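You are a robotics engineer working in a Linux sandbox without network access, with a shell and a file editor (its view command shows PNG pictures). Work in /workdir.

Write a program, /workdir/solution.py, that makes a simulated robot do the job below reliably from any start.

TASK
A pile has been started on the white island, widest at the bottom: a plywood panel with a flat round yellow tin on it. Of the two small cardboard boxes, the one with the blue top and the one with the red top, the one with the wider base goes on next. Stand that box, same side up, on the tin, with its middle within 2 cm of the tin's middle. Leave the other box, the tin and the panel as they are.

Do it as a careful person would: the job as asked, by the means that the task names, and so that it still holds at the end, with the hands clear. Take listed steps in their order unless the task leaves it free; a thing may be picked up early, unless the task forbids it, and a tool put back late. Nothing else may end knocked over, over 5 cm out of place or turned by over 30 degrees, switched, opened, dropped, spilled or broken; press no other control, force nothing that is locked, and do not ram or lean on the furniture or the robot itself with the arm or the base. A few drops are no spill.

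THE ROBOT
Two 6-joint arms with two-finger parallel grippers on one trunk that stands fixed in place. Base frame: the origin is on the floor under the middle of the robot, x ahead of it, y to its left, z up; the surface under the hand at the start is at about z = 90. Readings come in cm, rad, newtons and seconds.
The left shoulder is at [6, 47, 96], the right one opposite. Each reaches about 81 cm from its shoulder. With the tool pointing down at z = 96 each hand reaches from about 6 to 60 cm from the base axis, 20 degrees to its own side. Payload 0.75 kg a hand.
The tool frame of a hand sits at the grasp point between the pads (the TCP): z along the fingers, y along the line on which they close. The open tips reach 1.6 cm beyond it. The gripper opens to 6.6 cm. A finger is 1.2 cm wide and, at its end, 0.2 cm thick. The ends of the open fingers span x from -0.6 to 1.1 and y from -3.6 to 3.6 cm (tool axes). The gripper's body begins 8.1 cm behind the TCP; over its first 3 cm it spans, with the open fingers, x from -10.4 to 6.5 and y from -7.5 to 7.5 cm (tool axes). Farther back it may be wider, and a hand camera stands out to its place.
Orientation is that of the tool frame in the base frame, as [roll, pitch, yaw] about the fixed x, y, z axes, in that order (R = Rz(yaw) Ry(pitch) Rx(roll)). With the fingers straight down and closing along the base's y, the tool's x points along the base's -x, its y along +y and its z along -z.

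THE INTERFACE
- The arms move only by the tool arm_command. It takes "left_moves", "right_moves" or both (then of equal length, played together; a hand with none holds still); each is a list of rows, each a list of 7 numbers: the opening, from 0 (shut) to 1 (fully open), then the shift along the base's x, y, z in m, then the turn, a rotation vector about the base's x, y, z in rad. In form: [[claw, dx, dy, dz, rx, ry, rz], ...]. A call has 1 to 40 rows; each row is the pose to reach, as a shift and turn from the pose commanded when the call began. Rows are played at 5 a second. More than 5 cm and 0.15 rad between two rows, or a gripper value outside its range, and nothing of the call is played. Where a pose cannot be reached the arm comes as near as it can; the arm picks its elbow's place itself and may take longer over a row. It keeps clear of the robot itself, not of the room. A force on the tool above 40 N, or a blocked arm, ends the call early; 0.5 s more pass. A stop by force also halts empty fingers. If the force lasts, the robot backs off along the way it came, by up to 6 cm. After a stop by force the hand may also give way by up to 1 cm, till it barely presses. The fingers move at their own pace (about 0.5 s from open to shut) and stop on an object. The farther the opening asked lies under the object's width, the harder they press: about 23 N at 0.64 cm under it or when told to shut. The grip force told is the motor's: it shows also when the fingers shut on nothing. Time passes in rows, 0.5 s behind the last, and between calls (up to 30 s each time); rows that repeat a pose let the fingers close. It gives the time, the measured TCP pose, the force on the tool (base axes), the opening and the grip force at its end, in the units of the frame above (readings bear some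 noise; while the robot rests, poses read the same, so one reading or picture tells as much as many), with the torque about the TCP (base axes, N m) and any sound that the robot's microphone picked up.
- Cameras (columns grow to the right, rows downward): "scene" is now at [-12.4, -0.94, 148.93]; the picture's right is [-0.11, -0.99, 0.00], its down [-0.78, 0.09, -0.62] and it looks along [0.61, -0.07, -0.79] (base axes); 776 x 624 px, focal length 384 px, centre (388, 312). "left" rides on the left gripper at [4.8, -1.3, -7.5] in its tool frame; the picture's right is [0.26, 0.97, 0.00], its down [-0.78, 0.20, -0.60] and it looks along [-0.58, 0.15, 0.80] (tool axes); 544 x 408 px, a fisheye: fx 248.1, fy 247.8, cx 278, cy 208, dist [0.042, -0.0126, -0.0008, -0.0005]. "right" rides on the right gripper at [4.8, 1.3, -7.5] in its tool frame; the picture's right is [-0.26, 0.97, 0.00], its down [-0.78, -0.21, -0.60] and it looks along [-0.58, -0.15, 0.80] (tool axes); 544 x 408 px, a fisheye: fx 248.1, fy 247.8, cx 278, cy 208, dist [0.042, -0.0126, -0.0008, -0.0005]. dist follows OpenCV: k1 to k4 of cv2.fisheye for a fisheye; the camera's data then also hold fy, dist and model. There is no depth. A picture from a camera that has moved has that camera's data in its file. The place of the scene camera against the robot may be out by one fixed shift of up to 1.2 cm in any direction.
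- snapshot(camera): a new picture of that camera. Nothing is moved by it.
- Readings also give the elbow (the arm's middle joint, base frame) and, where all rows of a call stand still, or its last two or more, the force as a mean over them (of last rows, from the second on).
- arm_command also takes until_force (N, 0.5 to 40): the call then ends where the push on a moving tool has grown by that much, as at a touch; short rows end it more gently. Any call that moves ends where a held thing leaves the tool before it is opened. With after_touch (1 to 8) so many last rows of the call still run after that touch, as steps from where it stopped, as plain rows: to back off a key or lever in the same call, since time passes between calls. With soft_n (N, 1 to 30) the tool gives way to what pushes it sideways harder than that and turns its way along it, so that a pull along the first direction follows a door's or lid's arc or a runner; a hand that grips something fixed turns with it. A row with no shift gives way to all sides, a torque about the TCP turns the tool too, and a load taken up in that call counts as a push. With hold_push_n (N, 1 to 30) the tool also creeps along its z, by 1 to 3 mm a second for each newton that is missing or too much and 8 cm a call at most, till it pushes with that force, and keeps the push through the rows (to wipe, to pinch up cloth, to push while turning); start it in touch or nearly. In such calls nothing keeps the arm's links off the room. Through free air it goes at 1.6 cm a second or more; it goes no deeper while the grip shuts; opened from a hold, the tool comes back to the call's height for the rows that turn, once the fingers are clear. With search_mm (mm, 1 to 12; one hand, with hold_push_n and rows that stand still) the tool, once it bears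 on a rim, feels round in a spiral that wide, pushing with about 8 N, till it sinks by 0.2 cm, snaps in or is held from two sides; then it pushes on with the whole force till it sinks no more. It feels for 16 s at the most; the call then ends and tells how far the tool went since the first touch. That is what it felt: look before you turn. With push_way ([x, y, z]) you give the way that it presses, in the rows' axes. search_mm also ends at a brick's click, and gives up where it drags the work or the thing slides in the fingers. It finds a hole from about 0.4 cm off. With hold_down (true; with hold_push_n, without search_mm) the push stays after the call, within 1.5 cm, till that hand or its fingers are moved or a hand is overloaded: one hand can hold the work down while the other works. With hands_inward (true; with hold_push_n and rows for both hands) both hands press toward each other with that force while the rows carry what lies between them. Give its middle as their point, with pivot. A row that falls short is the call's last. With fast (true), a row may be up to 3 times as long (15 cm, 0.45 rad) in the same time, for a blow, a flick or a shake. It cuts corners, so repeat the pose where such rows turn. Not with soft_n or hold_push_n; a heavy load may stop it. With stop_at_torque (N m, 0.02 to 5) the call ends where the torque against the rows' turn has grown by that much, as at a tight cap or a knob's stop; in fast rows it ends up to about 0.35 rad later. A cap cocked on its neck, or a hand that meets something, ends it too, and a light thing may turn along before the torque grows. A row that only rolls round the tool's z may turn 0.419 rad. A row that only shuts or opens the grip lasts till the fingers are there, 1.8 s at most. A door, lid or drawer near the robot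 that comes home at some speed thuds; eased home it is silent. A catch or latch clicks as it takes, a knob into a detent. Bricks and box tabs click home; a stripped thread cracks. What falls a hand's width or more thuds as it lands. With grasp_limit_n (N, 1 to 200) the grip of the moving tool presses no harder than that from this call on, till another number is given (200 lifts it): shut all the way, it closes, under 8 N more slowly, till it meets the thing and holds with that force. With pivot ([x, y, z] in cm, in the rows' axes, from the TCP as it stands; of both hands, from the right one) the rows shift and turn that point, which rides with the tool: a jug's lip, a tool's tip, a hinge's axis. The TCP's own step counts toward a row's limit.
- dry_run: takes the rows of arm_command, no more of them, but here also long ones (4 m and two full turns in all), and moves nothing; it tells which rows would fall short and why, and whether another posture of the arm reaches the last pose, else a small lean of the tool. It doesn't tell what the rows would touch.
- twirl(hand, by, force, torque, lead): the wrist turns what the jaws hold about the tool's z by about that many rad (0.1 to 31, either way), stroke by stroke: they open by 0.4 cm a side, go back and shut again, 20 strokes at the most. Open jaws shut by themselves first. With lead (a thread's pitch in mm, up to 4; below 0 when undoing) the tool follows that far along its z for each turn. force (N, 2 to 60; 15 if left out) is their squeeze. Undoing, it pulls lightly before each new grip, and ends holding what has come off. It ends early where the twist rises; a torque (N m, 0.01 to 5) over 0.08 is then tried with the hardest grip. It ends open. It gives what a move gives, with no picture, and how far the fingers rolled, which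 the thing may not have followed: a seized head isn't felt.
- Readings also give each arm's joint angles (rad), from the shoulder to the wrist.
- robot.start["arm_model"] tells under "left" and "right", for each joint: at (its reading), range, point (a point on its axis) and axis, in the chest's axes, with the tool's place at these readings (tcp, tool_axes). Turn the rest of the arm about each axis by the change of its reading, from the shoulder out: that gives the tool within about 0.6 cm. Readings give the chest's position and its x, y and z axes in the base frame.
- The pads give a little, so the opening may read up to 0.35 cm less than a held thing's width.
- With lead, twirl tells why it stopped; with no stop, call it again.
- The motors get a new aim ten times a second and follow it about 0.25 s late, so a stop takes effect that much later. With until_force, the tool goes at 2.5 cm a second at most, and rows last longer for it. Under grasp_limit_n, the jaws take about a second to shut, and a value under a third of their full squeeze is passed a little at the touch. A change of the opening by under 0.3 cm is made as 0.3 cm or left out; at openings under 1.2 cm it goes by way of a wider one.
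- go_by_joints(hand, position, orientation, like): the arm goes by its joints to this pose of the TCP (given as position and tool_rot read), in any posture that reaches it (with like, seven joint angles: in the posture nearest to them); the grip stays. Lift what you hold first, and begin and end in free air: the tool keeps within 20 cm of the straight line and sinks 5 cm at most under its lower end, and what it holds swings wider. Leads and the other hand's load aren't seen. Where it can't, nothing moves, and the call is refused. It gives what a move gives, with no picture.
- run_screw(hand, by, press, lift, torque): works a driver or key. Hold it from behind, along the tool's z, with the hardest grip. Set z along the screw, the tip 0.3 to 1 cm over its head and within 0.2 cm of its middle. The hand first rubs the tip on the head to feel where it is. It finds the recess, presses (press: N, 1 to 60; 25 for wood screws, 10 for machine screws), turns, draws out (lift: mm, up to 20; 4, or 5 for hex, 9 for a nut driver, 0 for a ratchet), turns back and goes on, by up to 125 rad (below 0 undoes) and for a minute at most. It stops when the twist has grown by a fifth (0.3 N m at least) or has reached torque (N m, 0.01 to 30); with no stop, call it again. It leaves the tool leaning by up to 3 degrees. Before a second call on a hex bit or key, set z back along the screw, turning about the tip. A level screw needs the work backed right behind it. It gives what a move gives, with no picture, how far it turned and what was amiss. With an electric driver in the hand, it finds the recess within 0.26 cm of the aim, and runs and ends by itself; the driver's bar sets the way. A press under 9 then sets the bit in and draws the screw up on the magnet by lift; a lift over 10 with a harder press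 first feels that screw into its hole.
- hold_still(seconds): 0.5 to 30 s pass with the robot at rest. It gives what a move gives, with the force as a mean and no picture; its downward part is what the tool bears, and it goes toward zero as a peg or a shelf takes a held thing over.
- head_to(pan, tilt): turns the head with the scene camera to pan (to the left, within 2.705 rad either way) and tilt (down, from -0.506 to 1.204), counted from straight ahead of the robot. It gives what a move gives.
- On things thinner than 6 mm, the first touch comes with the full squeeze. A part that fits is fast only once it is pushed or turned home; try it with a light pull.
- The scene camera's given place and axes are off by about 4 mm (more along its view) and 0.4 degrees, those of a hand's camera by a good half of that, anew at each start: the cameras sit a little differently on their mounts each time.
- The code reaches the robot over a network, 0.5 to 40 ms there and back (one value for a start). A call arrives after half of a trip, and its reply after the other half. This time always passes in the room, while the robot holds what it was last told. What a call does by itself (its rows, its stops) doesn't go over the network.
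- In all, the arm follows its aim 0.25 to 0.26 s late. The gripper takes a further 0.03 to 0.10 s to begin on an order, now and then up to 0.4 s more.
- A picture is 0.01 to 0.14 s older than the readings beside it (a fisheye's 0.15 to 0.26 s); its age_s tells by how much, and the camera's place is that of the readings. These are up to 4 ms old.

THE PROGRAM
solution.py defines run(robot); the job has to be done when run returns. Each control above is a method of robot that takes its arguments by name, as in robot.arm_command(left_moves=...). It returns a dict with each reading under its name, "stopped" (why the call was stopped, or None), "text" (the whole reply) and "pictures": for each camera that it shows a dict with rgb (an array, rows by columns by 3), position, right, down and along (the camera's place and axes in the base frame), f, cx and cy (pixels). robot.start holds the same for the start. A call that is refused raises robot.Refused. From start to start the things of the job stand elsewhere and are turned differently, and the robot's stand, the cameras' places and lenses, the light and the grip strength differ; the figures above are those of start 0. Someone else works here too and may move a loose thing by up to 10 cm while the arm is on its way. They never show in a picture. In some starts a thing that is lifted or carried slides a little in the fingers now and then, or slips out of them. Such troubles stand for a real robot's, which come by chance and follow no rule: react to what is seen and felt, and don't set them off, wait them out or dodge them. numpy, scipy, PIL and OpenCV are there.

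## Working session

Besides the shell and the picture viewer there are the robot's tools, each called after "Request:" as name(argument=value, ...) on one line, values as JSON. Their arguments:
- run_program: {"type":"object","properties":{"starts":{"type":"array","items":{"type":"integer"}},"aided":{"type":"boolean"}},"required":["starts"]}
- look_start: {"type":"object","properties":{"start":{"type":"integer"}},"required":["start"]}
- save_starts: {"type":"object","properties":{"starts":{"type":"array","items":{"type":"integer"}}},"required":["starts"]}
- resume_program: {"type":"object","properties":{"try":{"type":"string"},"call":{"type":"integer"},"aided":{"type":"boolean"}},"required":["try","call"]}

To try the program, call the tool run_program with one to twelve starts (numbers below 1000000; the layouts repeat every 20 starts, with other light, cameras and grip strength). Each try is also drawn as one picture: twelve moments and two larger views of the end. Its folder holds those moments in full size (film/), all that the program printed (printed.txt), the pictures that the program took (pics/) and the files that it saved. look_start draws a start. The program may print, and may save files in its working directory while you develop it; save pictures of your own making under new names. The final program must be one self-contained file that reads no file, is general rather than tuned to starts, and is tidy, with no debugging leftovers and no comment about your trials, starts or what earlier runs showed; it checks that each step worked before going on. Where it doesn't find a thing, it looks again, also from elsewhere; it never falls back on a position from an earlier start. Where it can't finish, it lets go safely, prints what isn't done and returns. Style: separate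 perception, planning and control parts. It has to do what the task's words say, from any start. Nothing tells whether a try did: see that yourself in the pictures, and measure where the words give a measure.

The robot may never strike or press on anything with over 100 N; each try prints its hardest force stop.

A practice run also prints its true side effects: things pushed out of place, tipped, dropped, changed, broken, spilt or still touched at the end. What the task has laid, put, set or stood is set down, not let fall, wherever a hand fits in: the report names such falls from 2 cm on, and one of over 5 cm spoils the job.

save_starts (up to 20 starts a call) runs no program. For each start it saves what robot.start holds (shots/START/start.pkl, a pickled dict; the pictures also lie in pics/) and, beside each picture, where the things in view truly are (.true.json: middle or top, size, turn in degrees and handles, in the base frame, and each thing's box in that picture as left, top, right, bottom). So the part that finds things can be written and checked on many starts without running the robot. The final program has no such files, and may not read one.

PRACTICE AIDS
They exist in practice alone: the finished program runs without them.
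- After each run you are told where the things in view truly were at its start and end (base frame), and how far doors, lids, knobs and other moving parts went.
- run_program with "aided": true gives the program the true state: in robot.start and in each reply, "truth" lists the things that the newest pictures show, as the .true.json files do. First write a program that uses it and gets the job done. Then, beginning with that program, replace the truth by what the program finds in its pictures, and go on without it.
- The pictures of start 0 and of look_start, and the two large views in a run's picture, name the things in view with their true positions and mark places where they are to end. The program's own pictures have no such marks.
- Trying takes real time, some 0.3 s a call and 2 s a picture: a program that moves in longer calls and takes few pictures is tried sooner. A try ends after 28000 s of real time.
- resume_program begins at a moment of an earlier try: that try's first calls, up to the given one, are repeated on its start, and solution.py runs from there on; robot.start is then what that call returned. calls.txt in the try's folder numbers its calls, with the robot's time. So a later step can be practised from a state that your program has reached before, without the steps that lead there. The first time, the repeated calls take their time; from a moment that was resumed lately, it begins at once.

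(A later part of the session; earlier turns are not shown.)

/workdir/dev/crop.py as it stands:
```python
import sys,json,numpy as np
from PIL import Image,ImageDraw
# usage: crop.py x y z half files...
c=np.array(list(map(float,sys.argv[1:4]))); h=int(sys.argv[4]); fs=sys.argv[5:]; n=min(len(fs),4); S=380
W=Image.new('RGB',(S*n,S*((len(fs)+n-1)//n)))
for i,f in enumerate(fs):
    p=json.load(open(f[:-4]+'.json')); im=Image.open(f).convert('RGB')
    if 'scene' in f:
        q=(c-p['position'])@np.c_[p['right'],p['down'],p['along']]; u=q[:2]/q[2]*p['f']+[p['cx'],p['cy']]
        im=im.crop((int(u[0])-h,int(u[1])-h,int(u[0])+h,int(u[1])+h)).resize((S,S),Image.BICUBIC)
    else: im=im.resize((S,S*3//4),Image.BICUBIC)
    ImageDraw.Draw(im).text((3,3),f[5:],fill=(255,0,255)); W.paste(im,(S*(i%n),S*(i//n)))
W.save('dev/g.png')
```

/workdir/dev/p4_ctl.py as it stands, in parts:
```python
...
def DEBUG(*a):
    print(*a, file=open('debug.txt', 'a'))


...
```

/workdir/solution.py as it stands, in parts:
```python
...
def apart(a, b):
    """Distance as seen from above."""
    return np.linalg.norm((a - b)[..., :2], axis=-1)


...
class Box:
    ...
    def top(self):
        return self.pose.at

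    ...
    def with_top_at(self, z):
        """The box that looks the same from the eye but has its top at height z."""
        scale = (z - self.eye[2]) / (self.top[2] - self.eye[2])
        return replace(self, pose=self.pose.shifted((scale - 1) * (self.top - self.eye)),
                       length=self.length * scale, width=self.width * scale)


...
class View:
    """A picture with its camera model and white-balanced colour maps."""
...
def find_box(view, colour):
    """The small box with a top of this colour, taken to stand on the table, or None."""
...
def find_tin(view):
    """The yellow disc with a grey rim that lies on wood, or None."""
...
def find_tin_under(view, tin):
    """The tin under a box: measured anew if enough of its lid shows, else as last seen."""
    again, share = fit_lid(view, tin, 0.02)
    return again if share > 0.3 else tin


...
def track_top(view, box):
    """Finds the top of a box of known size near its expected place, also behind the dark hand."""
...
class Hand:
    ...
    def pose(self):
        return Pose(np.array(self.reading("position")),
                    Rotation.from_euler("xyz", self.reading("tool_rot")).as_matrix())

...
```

View /workdir/runs/021_start1017/film.png

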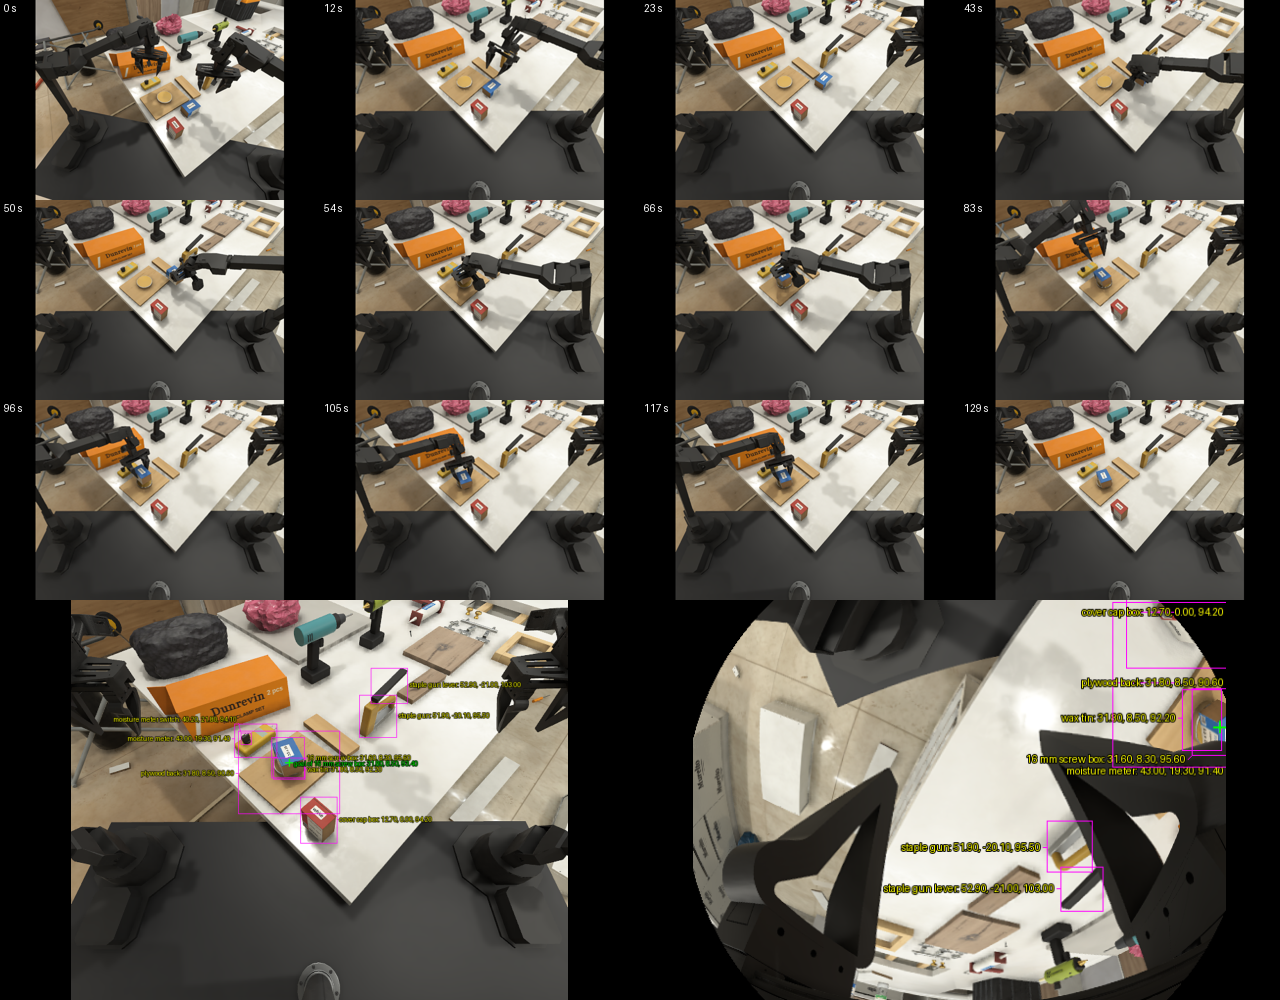

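View /workdir/runs/021_start1011/film.png

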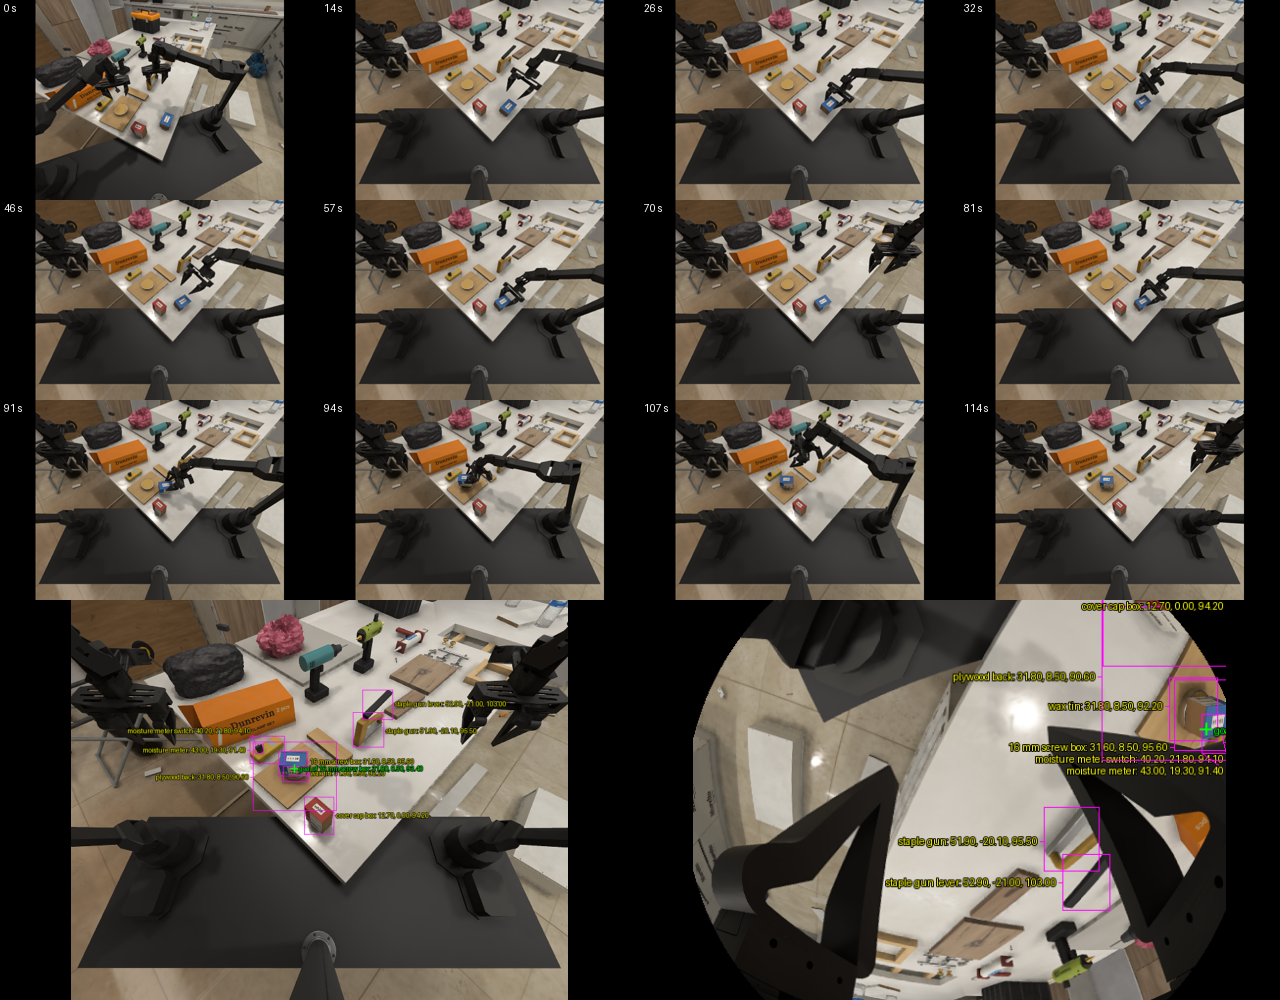

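```bash
cd /workdir && cut -c1-110 runs/021_start1017/calls.txt | sed -n 18,101p; ls runs/021_start1017/pics | tr '\n' ' ' | cut -c1-2500
```

```text
18 33.3 s arm_command
19 33.4 s snapshot
20 34.5 s arm_command
21 34.6 s snapshot
22 36.2 s arm_command
23 36.2 s snapshot
24 37.8 s arm_command
25 37.8 s snapshot
26 39.0 s arm_command
27 39.1 s snapshot
28 41.1 s arm_command
29 41.1 s snapshot
30 42.7 s arm_command
31 42.8 s snapshot
32 42.8 s snapshot
33 46.5 s arm_command
34 46.5 s snapshot
35 46.6 s snapshot
36 49.9 s arm_command
37 49.9 s snapshot
38 50.0 s snapshot
39 51.7 s arm_command
40 51.7 s snapshot
41 51.8 s snapshot
42 54.0 s arm_command
43 54.0 s snapshot
44 54.1 s snapshot
45 54.3 s snapshot
46 55.6 s arm_command
47 57.9 s arm_command
48 60.2 s arm_command
49 60.3 s snapshot
50 60.4 s snapshot
51 63.1 s arm_command
52 64.9 s arm_command
53 66.0 s arm_command
54 69.0 s arm_command
55 76.8 s arm_command
56 77.8 s head_to
57 77.8 s snapshot
58 83.1 s arm_command
59 83.1 s snapshot
60 83.6 s snapshot
61 85.4 s arm_command
62 85.4 s snapshot
63 87.4 s arm_command
64 87.4 s snapshot
65 89.0 s arm_command
66 89.0 s snapshot
67 90.6 s arm_command
68 90.7 s snapshot
69 91.9 s arm_command
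70 91.9 s snapshot
71 93.9 s arm_command
72 93.9 s snapshot
73 95.5 s arm_command
74 95.5 s snapshot
75 95.6 s snapshot
76 98.1 s arm_command
77 98.1 s snapshot
78 98.2 s snapshot
79 98.4 s snapshot
80 99.4 s arm_command
81 100.6 s arm_command
82 102.9 s arm_command
83 105.2 s arm_command
84 107.6 s arm_command
85 107.6 s snapshot
86 107.7 s snapshot
87 109.0 s arm_command
88 109.9 s arm_command
89 111.1 s arm_command
90 112.2 s arm_command
91 114.5 s arm_command
92 116.9 s arm_command
93 116.9 s snapshot
94 117.0 s snapshot
95 119.5 s arm_command
96 121.2 s arm_command
97 122.4 s arm_command
98 124.1 s arm_command
99 127.5 s arm_command
100 128.5 s head_to
101 128.5 s snapshot
000_left.json 000_left.png 000_right.json 000_right.png 000_scene.json 000_scene.png 005_scene.json 005_scene.png 008_scene.json 008_scene.png 009_right.json 009_right.png 011_right.json 011_right.png 017_scene.json 017_scene.png 020_scene.json 020_scene.png 021_right.json 021_right.png 023_right.json 023_right.png 025_right.json 025_right.png 028_right.json 028_right.png 030_right.json 030_right.png 032_right.json 032_right.png 034_right.json 034_right.png 037_right.json 037_right.png 038_scene.json 038_scene.png 040_right.json 040_right.png 041_scene.json 041_scene.png 043_right.json 043_right.png 044_scene.json 044_scene.png 046_right.json 046_right.png 047_scene.json 047_scene.png 049_right.json 049_right.png 050_scene.json 050_scene.png 051_scene.json 051_scene.png 056_right.json 056_right.png 057_scene.json 057_scene.png 066_scene.json 066_scene.png 069_scene.json 069_scene.png 070_left.json 070_left.png 072_left.json 072_left.png 074_left.json 074_left.png 077_left.json 077_left.png 079_left.json 079_left.png 081_left.json 081_left.png 083_left.json 083_left.png 086_left.json 086_left.png 087_scene.json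 087_scene.png 089_left.json 089_left.png 090_scene.json 090_scene.png 091_scene.json 091_scene.png 098_left.json 098_left.png 099_scene.json 099_scene.png 107_left.json 107_left.png 108_scene.json 108_scene.png 116_scene.json 116_scene.png 
```

```bash
cd /workdir && cat > dev/t14.py <<'E'
import sys, json, numpy as np
from PIL import Image
sys.path.insert(0, '/workdir')
from solution import *
np.set_printoptions(precision=2, suppress=True)
def load(p):
    d = json.load(open(p + '.json')); d['rgb'] = np.array(Image.open(p + '.png').convert('RGB')); return View(d)
D = 'runs/021_start1017/pics/'
v0 = load(D + '017_scene'); k = find_box(load(D + '005_scene'), 'blue'); tin = find_tin(v0)
print('known', k.length, k.width, k.height, tin)
for n in ('066', '116'):
    v = load(D + n + '_scene'); b = find_box(v, 'blue').with_top_at(tin.top[2] + k.height)
    t = find_tin(v) or find_tin_under(v, tin)
    print(n, b.top, np.degrees(b.pose.yaw), b.length, b.width, t.top, apart(b.top, t.top))
v = load(D + '066_scene'); b = find_box(v, 'blue').with_top_at(tin.top[2] + k.height)
for n in ('051', '057'):
    v = load(D + n + '_scene'); r = track_top(v, replace(k, pose=b.pose)); print(n, r and r.top)
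E
python3 dev/t14.py; python3 dev/crop.py 31.8 8.5 96 60 runs/021_start1017/pics/{051,057,066,116}_scene.png
```

```text
known 8.594032469300803 6.084054975721969 5.100000000000003 Tin(top=array([32.48,  9.04, 93.2 ]), radius=np.float64(4.089279184484459))
066 [33.42  9.94 98.3 ] 39.180778890740015 8.627114054154545 5.981762980062339 [32.34  9.03 93.2 ] 1.4066822799552574
116 [32.25  8.97 98.3 ] 23.571893078221287 8.613523007748052 5.977499983386401 [32.41  8.99 93.2 ] 0.1618594954629799
051 None
057 None
```

View /workdir/dev/g.png

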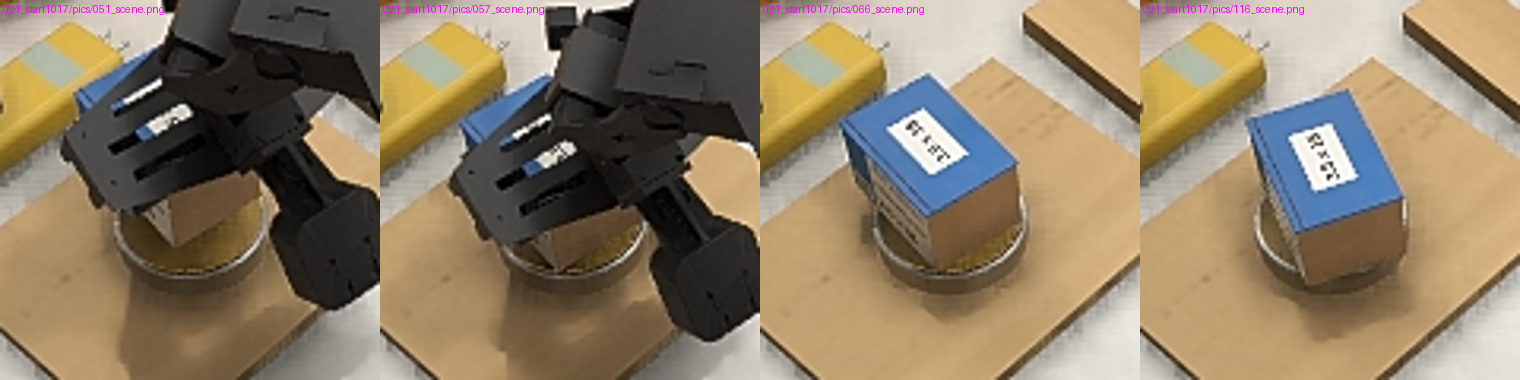

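Request:
run_program(starts=[52014,73116,8808,91237,45553,30671,6402,77785,123449,654326,222212,9993])

```text
start 52014: the program ran to its end; ended at 62 s after 47 calls; force stops 0; side effects: none; picture: runs/022_start52014/film.png
truly, at the start (base frame, cm): 16 mm screw box middle [27.5, -17.6, 92.5], turned -45.0 degrees; wax tin middle [24.7, 8.5, 92.2], turned -135.0 degrees; staple gun lever middle [45.9, -21.0, 103.0], turned to -0.0 degrees (shut 0.0, open 22.0); plywood back middle [24.7, 8.5, 90.6], turned -43.0 degrees; staple gun middle [44.9, -20.1, 95.5], turned -132.0 degrees; moisture meter switch middle [33.1, 21.8, 94.1], turned to 0.0 degrees (shut 0.0, open 90.0); moisture meter middle [35.9, 19.3, 91.4], turned -132.0 degrees; plywood cleat middle [37.8, -3.9, 90.9], turned -138.0 degrees; cover cap box middle [5.7, 0.0, 94.2], turned -135.0 degrees; clamp carton middle [51.1, 31.8, 95.5], turned -60.0 degrees; oak rail middle [64.0, -39.2, 90.9], turned -47.0 degrees
truly, at the end (base frame, cm): 16 mm screw box middle [24.1, 8.5, 95.6], turned 34.0 degrees; wax tin middle [24.8, 8.5, 92.2], turned -135.0 degrees; moisture meter switch middle [33.1, 21.8, 94.1], turned to 0.0 degrees (shut 0.0, open 90.0); staple gun lever middle [45.9, -21.0, 103.0], turned to -0.0 degrees (shut 0.0, open 22.0); moisture meter middle [35.9, 19.3, 91.4], turned -132.0 degrees; staple gun middle [44.9, -20.1, 95.5], turned -132.0 degrees; plywood back middle [24.7, 8.5, 90.6], turned -43.0 degrees; clamp carton middle [51.1, 31.8, 95.5], turned -60.0 degrees; cover cap box middle [5.7, 0.0, 94.2], turned -135.0 degrees
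truly, parts that move: staple gun lever turns from 0 (shut) to 22 (open) degrees: -0 at the start, -0 to -0 on the way, -0 at the end; moisture meter switch turns from 0 (shut) to 90 (open) degrees: 0 at the start, 0 to 0 on the way, 0 at the end
The blue box has the wider base: 8.5 x 6.0 cm against 7.0 x 4.5 cm.
Done: the box stands on the tin, 0.6 cm from its middle.

start 73116: the program ran to its end; ended at 89 s after 71 calls; force stops 0; side effects: none; picture: runs/022_start73116/film.png
truly, at the start (base frame, cm): 16 mm screw box middle [3.5, -12.1, 92.5], turned -45.0 degrees; wax tin middle [24.7, 8.5, 92.2], turned -135.0 degrees; staple gun lever middle [45.9, -21.0, 103.0], turned to -0.0 degrees (shut 0.0, open 22.0); plywood back middle [24.7, 8.5, 90.6], turned -43.0 degrees; staple gun middle [44.9, -20.1, 95.5], turned -132.0 degrees; moisture meter switch middle [33.1, 21.8, 94.1], turned to 0.0 degrees (shut 0.0, open 90.0); plywood cleat middle [37.8, -3.9, 90.9], turned -138.0 degrees; moisture meter middle [35.9, 19.3, 91.4], turned -132.0 degrees; cover cap box middle [5.7, 0.0, 94.2], turned -135.0 degrees; clamp carton middle [51.1, 31.8, 95.5], turned -60.0 degrees; oak rail middle [64.0, -39.2, 90.9], turned -47.0 degrees; cordless drill middle [72.1, 0.0, 99.6], turned 41.0 degrees
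truly, at the end (base frame, cm): 16 mm screw box middle [24.5, 8.7, 95.6], turned -90.0 degrees; wax tin middle [24.8, 8.5, 92.2], turned -135.0 degrees; moisture meter switch middle [33.1, 21.8, 94.1], turned to 0.0 degrees (shut 0.0, open 90.0); staple gun lever middle [45.9, -21.0, 103.0], turned to -0.0 degrees (shut 0.0, open 22.0); moisture meter middle [35.9, 19.3, 91.4], turned -132.0 degrees; staple gun middle [44.9, -20.1, 95.5], turned -132.0 degrees; plywood back middle [24.7, 8.5, 90.6], turned -43.0 degrees; clamp carton middle [51.1, 31.8, 95.5], turned -60.0 degrees; cover cap box middle [5.7, 0.0, 94.2], turned -135.0 degrees
truly, parts that move: staple gun lever turns from 0 (shut) to 22 (open) degrees: -0 at the start, -0 to -0 on the way, -0 at the end; moisture meter switch turns from 0 (shut) to 90 (open) degrees: 0 at the start, 0 to 0 on the way, 0 at the end
The blue box has the wider base: 8.5 x 6.0 cm against 7.0 x 4.5 cm.
Setback: the box slipped out of the fingers.
The box slid 0.6 cm in the fingers.
Done: the box stands on the tin, 0.4 cm from its middle.

start 8808: the program ran to its end; ended at 63 s after 44 calls; force stops 0; side effects: none; picture: runs/022_start8808/film.png
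truly, at the start (base frame, cm): 16 mm screw box middle [24.7, -6.8, 92.5], turned -45.0 degrees; wax tin middle [24.7, 15.6, 92.2], turned -135.0 degrees; moisture meter switch middle [33.1, 28.9, 94.1], turned to 0.0 degrees (shut 0.0, open 90.0); plywood back middle [24.7, 15.6, 90.6], turned -43.0 degrees; staple gun lever middle [45.9, -14.0, 103.0], turned to -0.0 degrees (shut 0.0, open 22.0); moisture meter middle [35.9, 26.4, 91.4], turned -132.0 degrees; plywood cleat middle [37.8, 3.2, 90.9], turned -138.0 degrees; staple gun middle [44.9, -13.1, 95.5], turned -132.0 degrees; cover cap box middle [5.7, 7.1, 94.2], turned -135.0 degrees; clamp carton middle [51.1, 38.8, 95.5], turned -60.0 degrees; cordless drill middle [72.1, 7.0, 99.6], turned 41.0 degrees; drill trigger middle [72.8, 6.2, 101.8], slid to -0.0 (shut 0.0, open 1.2)
truly, at the end (base frame, cm): 16 mm screw box middle [24.3, 15.2, 95.6], turned -15.0 degrees; wax tin middle [24.8, 15.6, 92.2], turned -135.0 degrees; moisture meter switch middle [33.1, 28.9, 94.1], turned to 0.0 degrees (shut 0.0, open 90.0); moisture meter middle [35.9, 26.4, 91.4], turned -132.0 degrees; plywood back middle [24.7, 15.6, 90.6], turned -43.0 degrees; staple gun lever middle [45.9, -14.0, 103.0], turned to -0.0 degrees (shut 0.0, open 22.0); clamp carton middle [51.1, 38.8, 95.5], turned -60.0 degrees; cover cap box middle [5.7, 7.1, 94.2], turned -135.0 degrees; staple gun middle [44.9, -13.1, 95.5], turned -132.0 degrees
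truly, parts that move: moisture meter switch turns from 0 (shut) to 90 (open) degrees: 0 at the start, 0 to 0 on the way, 0 at the end; staple gun lever turns from 0 (shut) to 22 (open) degrees: -0 at the start, -0 to -0 on the way, -0 at the end; drill trigger slides from 0 (shut) to 12 (open) mm: -0 at the start, -0 to -0 on the way, -0 at the end
The blue box has the wider base: 8.6 x 6.1 cm against 7.1 x 4.6 cm.
Done: the box stands on the tin, 0.5 cm from its middle.

start 91237: the program ran to its end; ended at 51 s after 42 calls; force stops 0; side effects: none; picture: runs/022_start91237/film.png
truly, at the start (base frame, cm): 16 mm screw box middle [27.2, -6.8, 92.5], turned -45.0 degrees; wax tin middle [31.8, 8.5, 92.2], turned -135.0 degrees; plywood back middle [31.8, 8.5, 90.6], turned -43.0 degrees; cover cap box middle [12.7, 0.0, 94.2], turned -135.0 degrees; moisture meter switch middle [40.2, 21.8, 94.1], turned to 0.0 degrees (shut 0.0, open 90.0); plywood cleat middle [44.9, -3.9, 90.9], turned -138.0 degrees; moisture meter middle [43.0, 19.3, 91.4], turned -132.0 degrees; staple gun lever middle [52.9, -21.0, 103.0], turned to -0.0 degrees (shut 0.0, open 22.0); staple gun middle [51.9, -20.1, 95.5], turned -132.0 degrees; clamp carton middle [58.1, 31.8, 95.5], turned -60.0 degrees
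truly, at the end (base frame, cm): 16 mm screw box middle [31.5, 8.4, 95.6], turned -90.0 degrees; wax tin middle [31.8, 8.5, 92.2], turned -135.0 degrees; moisture meter switch middle [40.2, 21.8, 94.1], turned to 0.0 degrees (shut 0.0, open 90.0); moisture meter middle [43.0, 19.3, 91.4], turned -132.0 degrees; staple gun lever middle [52.9, -21.0, 103.0], turned to -0.0 degrees (shut 0.0, open 22.0); plywood back middle [31.8, 8.5, 90.6], turned -43.0 degrees; staple gun middle [51.9, -20.1, 95.5], turned -132.0 degrees; cover cap box middle [12.7, 0.0, 94.2], turned -135.0 degrees
truly, parts that move: moisture meter switch turns from 0 (shut) to 90 (open) degrees: 0 at the start, 0 to 0 on the way, 0 at the end; staple gun lever turns from 0 (shut) to 22 (open) degrees: -0 at the start, -0 to -0 on the way, -0 at the end
The blue box has the wider base: 8.4 x 6.0 cm against 7.1 x 4.6 cm.
Done: the box stands on the tin, 0.5 cm from its middle.

start 45553: the program ran to its end; ended at 54 s after 47 calls; force stops 0; side effects: none; picture: runs/022_start45553/film.png
truly, at the start (base frame, cm): 16 mm screw box middle [33.4, -19.4, 92.5], turned -45.0 degrees; wax tin middle [31.8, 8.5, 92.2], turned -135.0 degrees; plywood back middle [31.8, 8.5, 90.6], turned -43.0 degrees; staple gun lever middle [52.9, -21.0, 103.0], turned to -0.0 degrees (shut 0.0, open 22.0); moisture meter switch middle [40.2, 21.8, 94.1], turned to 0.0 degrees (shut 0.0, open 90.0); staple gun middle [51.9, -20.1, 95.5], turned -132.0 degrees; cover cap box middle [12.7, 0.0, 94.2], turned -135.0 degrees; moisture meter middle [43.0, 19.3, 91.4], turned -132.0 degrees; plywood cleat middle [44.9, -3.9, 90.9], turned -138.0 degrees; clamp carton middle [58.1, 31.8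, 95.5], turned -60.0 degrees; oak rail middle [71.1, -39.2, 90.9], turned -47.0 degrees
truly, at the end (base frame, cm): 16 mm screw box middle [31.5, 8.6, 95.6], turned -87.0 degrees; wax tin middle [31.8, 8.5, 92.2], turned -135.0 degrees; moisture meter switch middle [40.2, 21.8, 94.1], turned to 0.0 degrees (shut 0.0, open 90.0); moisture meter middle [43.0, 19.3, 91.4], turned -132.0 degrees; staple gun lever middle [52.9, -21.0, 103.0], turned to -0.0 degrees (shut 0.0, open 22.0); plywood back middle [31.8, 8.5, 90.6], turned -43.0 degrees; staple gun middle [51.9, -20.1, 95.5], turned -132.0 degrees; cover cap box middle [12.7, 0.0, 94.2], turned -135.0 degrees
truly, parts that move: staple gun lever turns from 0 (shut) to 22 (open) degrees: -0 at the start, -0 to -0 on the way, -0 at the end; moisture meter switch turns from 0 (shut) to 90 (open) degrees: 0 at the start, 0 to 0 on the way, 0 at the end
The blue box has the wider base: 8.5 x 6.0 cm against 7.2 x 4.6 cm.
The box slid 0.5 cm in the fingers.
Done: the box stands on the tin, 0.3 cm from its middle.

start 30671: the program ran to its end; ended at 53 s after 47 calls; force stops 0; side effects: none; picture: runs/022_start30671/film.png
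truly, at the start (base frame, cm): 16 mm screw box middle [13.6, -17.3, 92.5], turned -45.0 degrees; wax tin middle [31.8, 8.5, 92.2], turned -135.0 degrees; plywood back middle [31.8, 8.5, 90.6], turned -43.0 degrees; cover cap box middle [12.7, 0.0, 94.2], turned -135.0 degrees; staple gun lever middle [52.9, -21.0, 103.0], turned to -0.0 degrees (shut 0.0, open 22.0); moisture meter switch middle [40.2, 21.8, 94.1], turned to 0.0 degrees (shut 0.0, open 90.0); staple gun middle [51.9, -20.1, 95.5], turned -132.0 degrees; plywood cleat middle [44.9, -3.9, 90.9], turned -138.0 degrees; moisture meter middle [43.0, 19.3, 91.4], turned -132.0 degrees; clamp carton middle [58.1, 31.8, 95.5], turned -60.0 degrees
truly, at the end (base frame, cm): 16 mm screw box middle [31.4, 8.5, 95.6], turned -94.0 degrees; wax tin middle [31.8, 8.5, 92.2], turned -135.0 degrees; moisture meter switch middle [40.2, 21.8, 94.1], turned to 0.0 degrees (shut 0.0, open 90.0); moisture meter middle [43.0, 19.3, 91.4], turned -132.0 degrees; staple gun lever middle [52.9, -21.0, 103.0], turned to -0.0 degrees (shut 0.0, open 22.0); plywood back middle [31.8, 8.5, 90.6], turned -43.0 degrees; staple gun middle [51.9, -20.1, 95.5], turned -132.0 degrees; cover cap box middle [12.7, 0.0, 94.2], turned -135.0 degrees
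truly, parts that move: staple gun lever turns from 0 (shut) to 22 (open) degrees: -0 at the start, -0 to -0 on the way, -0 at the end; moisture meter switch turns from 0 (shut) to 90 (open) degrees: 0 at the start, 0 to 0 on the way, 0 at the end
The blue box has the wider base: 8.6 x 6.1 cm against 7.1 x 4.6 cm.
Done: the box stands on the tin, 0.5 cm from its middle.

start 6402: the program ran to its end; ended at 52 s after 44 calls; force stops 0; side effects: none; picture: runs/022_start6402/film.png
truly, at the start (base frame, cm): 16 mm screw box middle [18.8, -10.3, 92.5], turned -45.0 degrees; wax tin middle [24.7, 15.6, 92.2], turned -135.0 degrees; plywood back middle [24.7, 15.6, 90.6], turned -43.0 degrees; staple gun lever middle [45.9, -14.0, 103.0], turned to -0.0 degrees (shut 0.0, open 22.0); staple gun middle [44.9, -13.1, 95.5], turned -132.0 degrees; plywood cleat middle [37.8, 3.2, 90.9], turned -138.0 degrees; moisture meter switch middle [33.1, 28.9, 94.1], turned to 0.0 degrees (shut 0.0, open 90.0); moisture meter middle [35.9, 26.4, 91.4], turned -132.0 degrees; cover cap box middle [5.7, 7.1, 94.2], turned -135.0 degrees; clamp carton middle [51.1, 38.8, 95.5], turned -60.0 degrees
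truly, at the end (base frame, cm): 16 mm screw box middle [24.7, 15.6, 95.6], turned -92.0 degrees; wax tin middle [24.8, 15.6, 92.2], turned -135.0 degrees; moisture meter switch middle [33.1, 28.9, 94.1], turned to 0.0 degrees (shut 0.0, open 90.0); moisture meter middle [35.9, 26.4, 91.4], turned -132.0 degrees; plywood back middle [24.7, 15.6, 90.6], turned -43.0 degrees; staple gun lever middle [45.9, -14.0, 103.0], turned to -0.0 degrees (shut 0.0, open 22.0); clamp carton middle [51.1, 38.8, 95.5], turned -60.0 degrees; cover cap box middle [5.7, 7.1, 94.2], turned -135.0 degrees; staple gun middle [44.9, -13.1, 95.5], turned -132.0 degrees
truly, parts that move: staple gun lever turns from 0 (shut) to 22 (open) degrees: -0 at the start, -0 to -0 on the way, -0 at the end; moisture meter switch turns from 0 (shut) to 90 (open) degrees: 0 at the start, 0 to 0 on the way, 0 at the end
The blue box has the wider base: 8.5 x 6.1 cm against 7.2 x 4.6 cm.
Done: the box stands on the tin, 0.1 cm from its middle.

start 77785: the program ran to its end; ended at 53 s after 47 calls; force stops 0; side effects: none; picture: runs/022_start77785/film.png
truly, at the start (base frame, cm): 16 mm screw box middle [13.9, -10.2, 92.5], turned -45.0 degrees; wax tin middle [31.8, 8.5, 92.2], turned -135.0 degrees; plywood back middle [31.8, 8.5, 90.6], turned -43.0 degrees; moisture meter switch middle [40.2, 21.8, 94.1], turned to 0.0 degrees (shut 0.0, open 90.0); cover cap box middle [12.7, 0.0, 94.2], turned -135.0 degrees; moisture meter middle [43.0, 19.3, 91.4], turned -132.0 degrees; plywood cleat middle [44.9, -3.9, 90.9], turned -138.0 degrees; staple gun lever middle [52.9, -21.0, 103.0], turned to -0.0 degrees (shut 0.0, open 22.0); staple gun middle [51.9, -20.1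, 95.5], turned -132.0 degrees; clamp carton middle [58.1, 31.8, 95.5], turned -60.0 degrees
truly, at the end (base frame, cm): 16 mm screw box middle [31.9, 8.4, 95.6], turned -87.0 degrees; wax tin middle [31.8, 8.5, 92.2], turned -135.0 degrees; moisture meter switch middle [40.2, 21.8, 94.1], turned to 0.0 degrees (shut 0.0, open 90.0); moisture meter middle [43.0, 19.3, 91.4], turned -132.0 degrees; staple gun lever middle [52.9, -21.0, 103.0], turned to -0.0 degrees (shut 0.0, open 22.0); plywood back middle [31.8, 8.5, 90.6], turned -43.0 degrees; staple gun middle [51.9, -20.1, 95.5], turned -132.0 degrees; cover cap box middle [12.7, 0.0, 94.2], turned -135.0 degrees; clamp carton middle [58.1, 31.8, 95.5], turned -60.0 degrees
truly, parts that move: moisture meter switch turns from 0 (shut) to 90 (open) degrees: 0 at the start, 0 to 0 on the way, 0 at the end; staple gun lever turns from 0 (shut) to 22 (open) degrees: -0 at the start, -0 to -0 on the way, -0 at the end
The blue box has the wider base: 8.5 x 6.0 cm against 7.1 x 4.5 cm.
Done: the box stands on the tin, 0.1 cm from its middle.

start 123449: the program ran to its end; ended at 63 s after 52 calls; force stops 0; side effects: none; picture: runs/022_start123449/film.png
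truly, at the start (base frame, cm): 16 mm screw box middle [18.2, -7.9, 92.5], turned -45.0 degrees; wax tin middle [24.7, 15.6, 92.2], turned -135.0 degrees; moisture meter switch middle [33.1, 28.9, 94.1], turned to 0.0 degrees (shut 0.0, open 90.0); plywood back middle [24.7, 15.6, 90.6], turned -43.0 degrees; staple gun lever middle [45.9, -14.0, 103.0], turned to -0.0 degrees (shut 0.0, open 22.0); moisture meter middle [35.9, 26.4, 91.4], turned -132.0 degrees; staple gun middle [44.9, -13.1, 95.5], turned -132.0 degrees; plywood cleat middle [37.8, 3.2, 90.9], turned -138.0 degrees; cover cap box middle [5.7, 7.1, 94.2], turned -135.0 degrees; clamp carton middle [51.1, 38.8, 95.5], turned -60.0 degrees; cordless drill middle [72.1, 7.0, 99.6], turned 41.0 degrees; drill trigger middle [72.8, 6.2, 101.8], slid to -0.0 (shut 0.0, open 1.2)
truly, at the end (base frame, cm): 16 mm screw box middle [24.8, 15.6, 95.6], turned -94.0 degrees; wax tin middle [24.7, 15.6, 92.2], turned -135.0 degrees; moisture meter switch middle [33.1, 28.9, 94.1], turned to 0.0 degrees (shut 0.0, open 90.0); moisture meter middle [35.9, 26.4, 91.4], turned -132.0 degrees; plywood back middle [24.7, 15.6, 90.6], turned -43.0 degrees; staple gun lever middle [45.9, -14.0, 103.0], turned to -0.0 degrees (shut 0.0, open 22.0); clamp carton middle [51.1, 38.8, 95.5], turned -60.0 degrees; cover cap box middle [5.7, 7.1, 94.2], turned -135.0 degrees; staple gun middle [44.9, -13.1, 95.5], turned -132.0 degrees
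truly, parts that move: moisture meter switch turns from 0 (shut) to 90 (open) degrees: 0 at the start, 0 to 0 on the way, 0 at the end; staple gun lever turns from 0 (shut) to 22 (open) degrees: -0 at the start, -0 to -0 on the way, -0 at the end; drill trigger slides from 0 (shut) to 12 (open) mm: -0 at the start, -0 to -0 on the way, -0 at the end
The blue box has the wider base: 8.5 x 6.0 cm against 7.0 x 4.4 cm.
Done: the box stands on the tin, 0.1 cm from its middle.

start 654326: the program ran to its end; ended at 54 s after 47 calls; force stops 0; side effects: none; picture: runs/022_start654326/film.png
truly, at the start (base frame, cm): 16 mm screw box middle [13.1, -16.2, 92.5], turned -45.0 degrees; wax tin middle [24.7, 8.5, 92.2], turned -135.0 degrees; staple gun lever middle [45.9, -21.0, 103.0], turned to -0.0 degrees (shut 0.0, open 22.0); plywood back middle [24.7, 8.5, 90.6], turned -43.0 degrees; plywood cleat middle [37.8, -3.9, 90.9], turned -138.0 degrees; staple gun middle [44.9, -20.1, 95.5], turned -132.0 degrees; moisture meter switch middle [33.1, 21.8, 94.1], turned to 0.0 degrees (shut 0.0, open 90.0); moisture meter middle [35.9, 19.3, 91.4], turned -132.0 degrees; cover cap box middle [5.7, 0.0, 94.2], turned -135.0 degrees; clamp carton middle [51.1, 31.8, 95.5], turned -60.0 degrees; cordless drill middle [72.1, 0.0, 99.6], turned 41.0 degrees
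truly, at the end (base frame, cm): 16 mm screw box middle [24.9, 8.7, 95.6], turned -88.0 degrees; wax tin middle [24.8, 8.5, 92.2], turned -135.0 degrees; moisture meter switch middle [33.1, 21.8, 94.1], turned to 0.0 degrees (shut 0.0, open 90.0); staple gun lever middle [45.9, -21.0, 103.0], turned to -0.0 degrees (shut 0.0, open 22.0); moisture meter middle [35.9, 19.3, 91.4], turned -132.0 degrees; staple gun middle [44.9, -20.1, 95.5], turned -132.0 degrees; plywood back middle [24.7, 8.5, 90.6], turned -43.0 degrees; clamp carton middle [51.1, 31.8, 95.5], turned -60.0 degrees; cover cap box middle [5.7, 0.0, 94.2], turned -135.0 degrees
truly, parts that move: staple gun lever turns from 0 (shut) to 22 (open) degrees: -0 at the start, -0 to -0 on the way, -0 at the end; moisture meter switch turns from 0 (shut) to 90 (open) degrees: 0 at the start, 0 to 0 on the way, 0 at the end
The blue box has the wider base: 8.6 x 6.1 cm against 7.1 x 4.6 cm.
Done: the box stands on the tin, 0.3 cm from its middle.

start 222212: the program ran to its end; ended at 102 s after 87 calls; force stops 0; side effects: none; picture: runs/022_start222212/film.png
truly, at the start (base frame, cm): 16 mm screw box middle [19.7, -18.7, 92.5], turned -45.0 degrees; wax tin middle [24.7, 8.5, 92.2], turned -135.0 degrees; staple gun lever middle [45.9, -21.0, 103.0], turned to -0.0 degrees (shut 0.0, open 22.0); plywood back middle [24.7, 8.5, 90.6], turned -43.0 degrees; staple gun middle [44.9, -20.1, 95.5], turned -132.0 degrees; moisture meter switch middle [33.1, 21.8, 94.1], turned to 0.0 degrees (shut 0.0, open 90.0); moisture meter middle [35.9, 19.3, 91.4], turned -132.0 degrees; plywood cleat middle [37.8, -3.9, 90.9], turned -138.0 degrees; cover cap box middle [5.7,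 0.0, 94.2], turned -135.0 degrees; oak rail middle [64.0, -39.2, 90.9], turned -47.0 degrees; clamp carton middle [51.1, 31.8, 95.5], turned -60.0 degrees
truly, at the end (base frame, cm): 16 mm screw box middle [24.7, 8.5, 95.6], turned -86.0 degrees; wax tin middle [24.8, 8.5, 92.2], turned -135.0 degrees; moisture meter switch middle [33.1, 21.8, 94.1], turned to 0.0 degrees (shut 0.0, open 90.0); staple gun lever middle [45.9, -21.0, 103.0], turned to -0.0 degrees (shut 0.0, open 22.0); moisture meter middle [35.9, 19.3, 91.4], turned -132.0 degrees; staple gun middle [44.9, -20.1, 95.5], turned -132.0 degrees; plywood back middle [24.7, 8.5, 90.6], turned -43.0 degrees; clamp carton middle [51.1, 31.8, 95.5], turned -60.0 degrees; cover cap box middle [5.7, 0.0, 94.2], turned -135.0 degrees
truly, parts that move: staple gun lever turns from 0 (shut) to 22 (open) degrees: -0 at the start, -0 to -0 on the way, -0 at the end; moisture meter switch turns from 0 (shut) to 90 (open) degrees: 0 at the start, 0 to 0 on the way, 0 at the end
The blue box has the wider base: 8.5 x 6.0 cm against 7.0 x 4.5 cm.
Setback: the hand's camera does not see the box where it should be.
Setback: the box slipped out of the fingers.
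Done: the box stands on the tin, 0.0 cm from its middle.

start 9993: the program ran to its end; ended at 66 s after 53 calls; force stops 0; side effects: none; picture: runs/022_start9993/film.png
truly, at the start (base frame, cm): 16 mm screw box middle [33.4, -19.4, 92.5], turned -45.0 degrees; wax tin middle [31.8, 8.5, 92.2], turned -135.0 degrees; plywood back middle [31.8, 8.5, 90.6], turned -43.0 degrees; cover cap box middle [12.7, 0.0, 94.2], turned -135.0 degrees; moisture meter switch middle [40.2, 21.8, 94.1], turned to 0.0 degrees (shut 0.0, open 90.0); staple gun lever middle [52.9, -21.0, 103.0], turned to -0.0 degrees (shut 0.0, open 22.0); moisture meter middle [43.0, 19.3, 91.4], turned -132.0 degrees; staple gun middle [51.9, -20.1, 95.5], turned -132.0 degrees; plywood cleat middle [44.9, -3.9, 90.9], turned -138.0 degrees; clamp carton middle [58.1, 31.8, 95.5], turned -60.0 degrees
truly, at the end (base frame, cm): 16 mm screw box middle [31.7, 8.5, 95.6], turned -85.0 degrees; wax tin middle [31.8, 8.5, 92.2], turned -135.0 degrees; moisture meter switch middle [40.2, 21.8, 94.1], turned to 0.0 degrees (shut 0.0, open 90.0); moisture meter middle [43.0, 19.3, 91.4], turned -132.0 degrees; staple gun lever middle [52.9, -21.0, 103.0], turned to -0.0 degrees (shut 0.0, open 22.0); plywood back middle [31.8, 8.5, 90.6], turned -43.0 degrees; staple gun middle [51.9, -20.1, 95.5], turned -132.0 degrees; cover cap box middle [12.7, 0.0, 94.2], turned -135.0 degrees
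truly, parts that move: moisture meter switch turns from 0 (shut) to 90 (open) degrees: 0 at the start, 0 to 0 on the way, 0 at the end; staple gun lever turns from 0 (shut) to 22 (open) degrees: -0 at the start, -0 to -0 on the way, -0 at the end
The blue box has the wider base: 8.3 x 5.9 cm against 6.9 x 4.4 cm.
Setback: the box is not where it was seen.
Done: the box stands on the tin, 0.1 cm from its middle.
```

```bash
cd /workdir && md5sum solution.py && grep -c "DEBUG\|open(\|truth" solution.py; for k in "slipped out" "slid " "hangs by" "not where\|does not see\|been moved" "Not done" "^Done"; do echo "$k: this version $(grep -l "$k" runs/02[12]_*/printed.txt | wc -l) tries / $(cat runs/02[12]_*/printed.txt | grep -c "$k") events; earlier version $(grep -l "$k" runs/020_*/printed.txt | wc -l)"; done; python3 - <<'E'
from PIL import Image
ims=[Image.open(f'runs/022_start{s}/film.png').crop((0,0,1280,600)) for s in (73116,222212)]
o=Image.new('RGB',(1280,1200)); [o.paste(i,(0,600*k)) for k,i in enumerate(ims)]; o.save('dev/slips.png')
E
```

```text
e6c3d874497fa806e21ac292e80b0815  solution.py
0
slipped out: this version 3 tries / 4 events; earlier version 0
slid : this version 4 tries / 4 events; earlier version 1
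hangs by: this version 0 tries / 0 events; earlier version 1
not where\|does not see\|been moved: this version 4 tries / 4 events; earlier version 4
Not done: this version 0 tries / 0 events; earlier version 0
^Done: this version 22 tries / 22 events; earlier version 10
```

View /workdir/dev/slips.png

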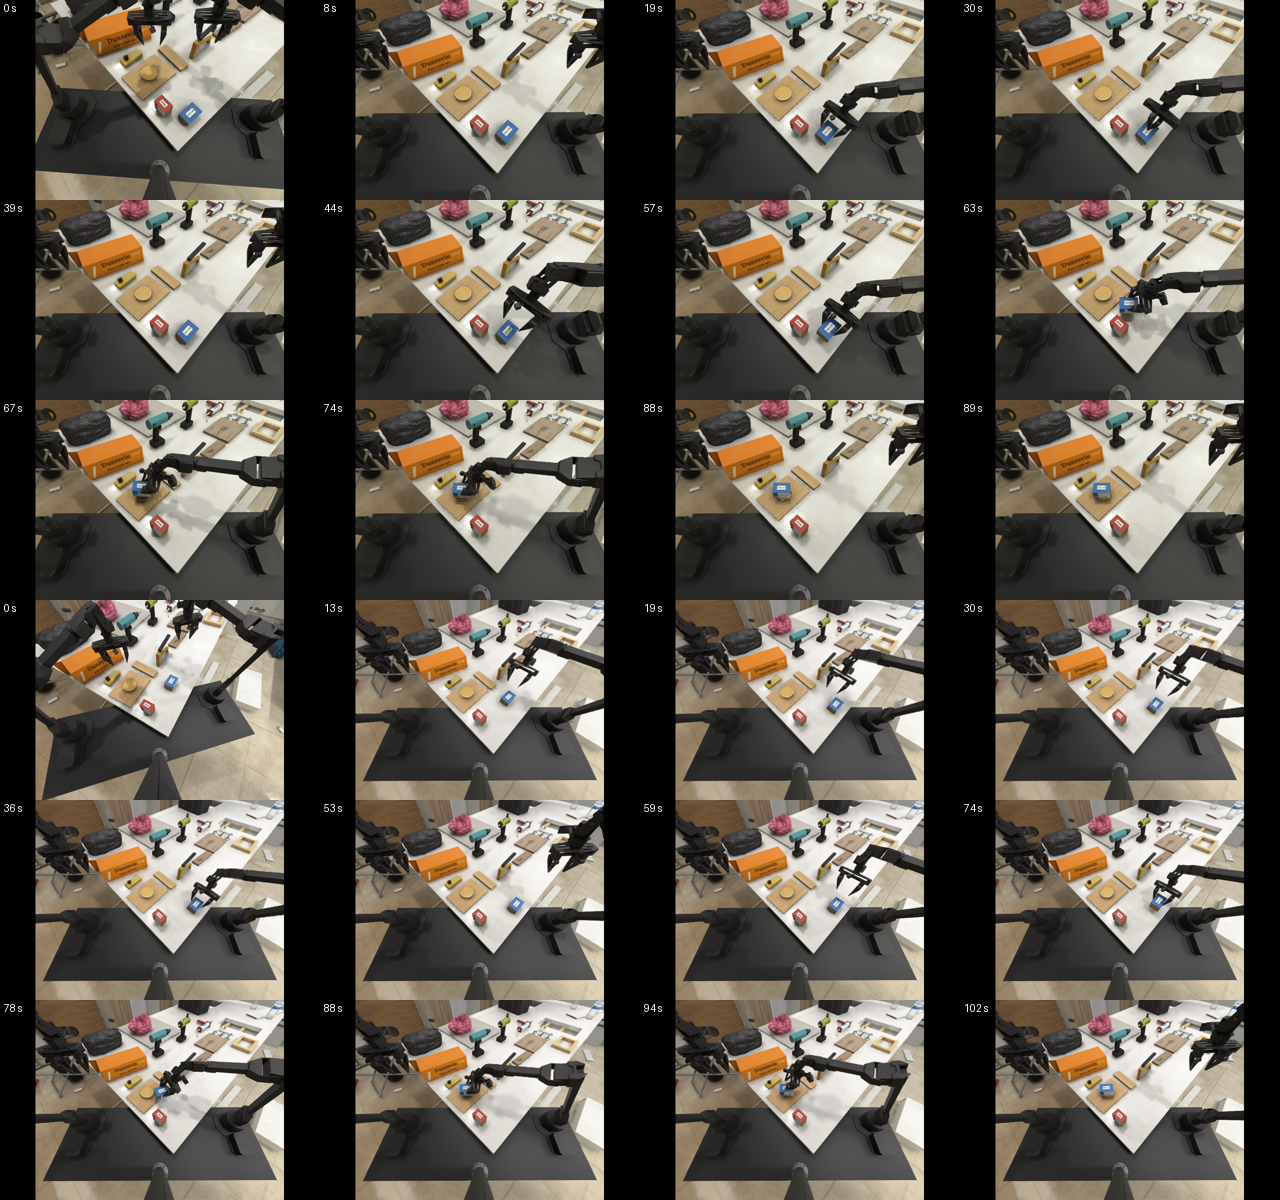

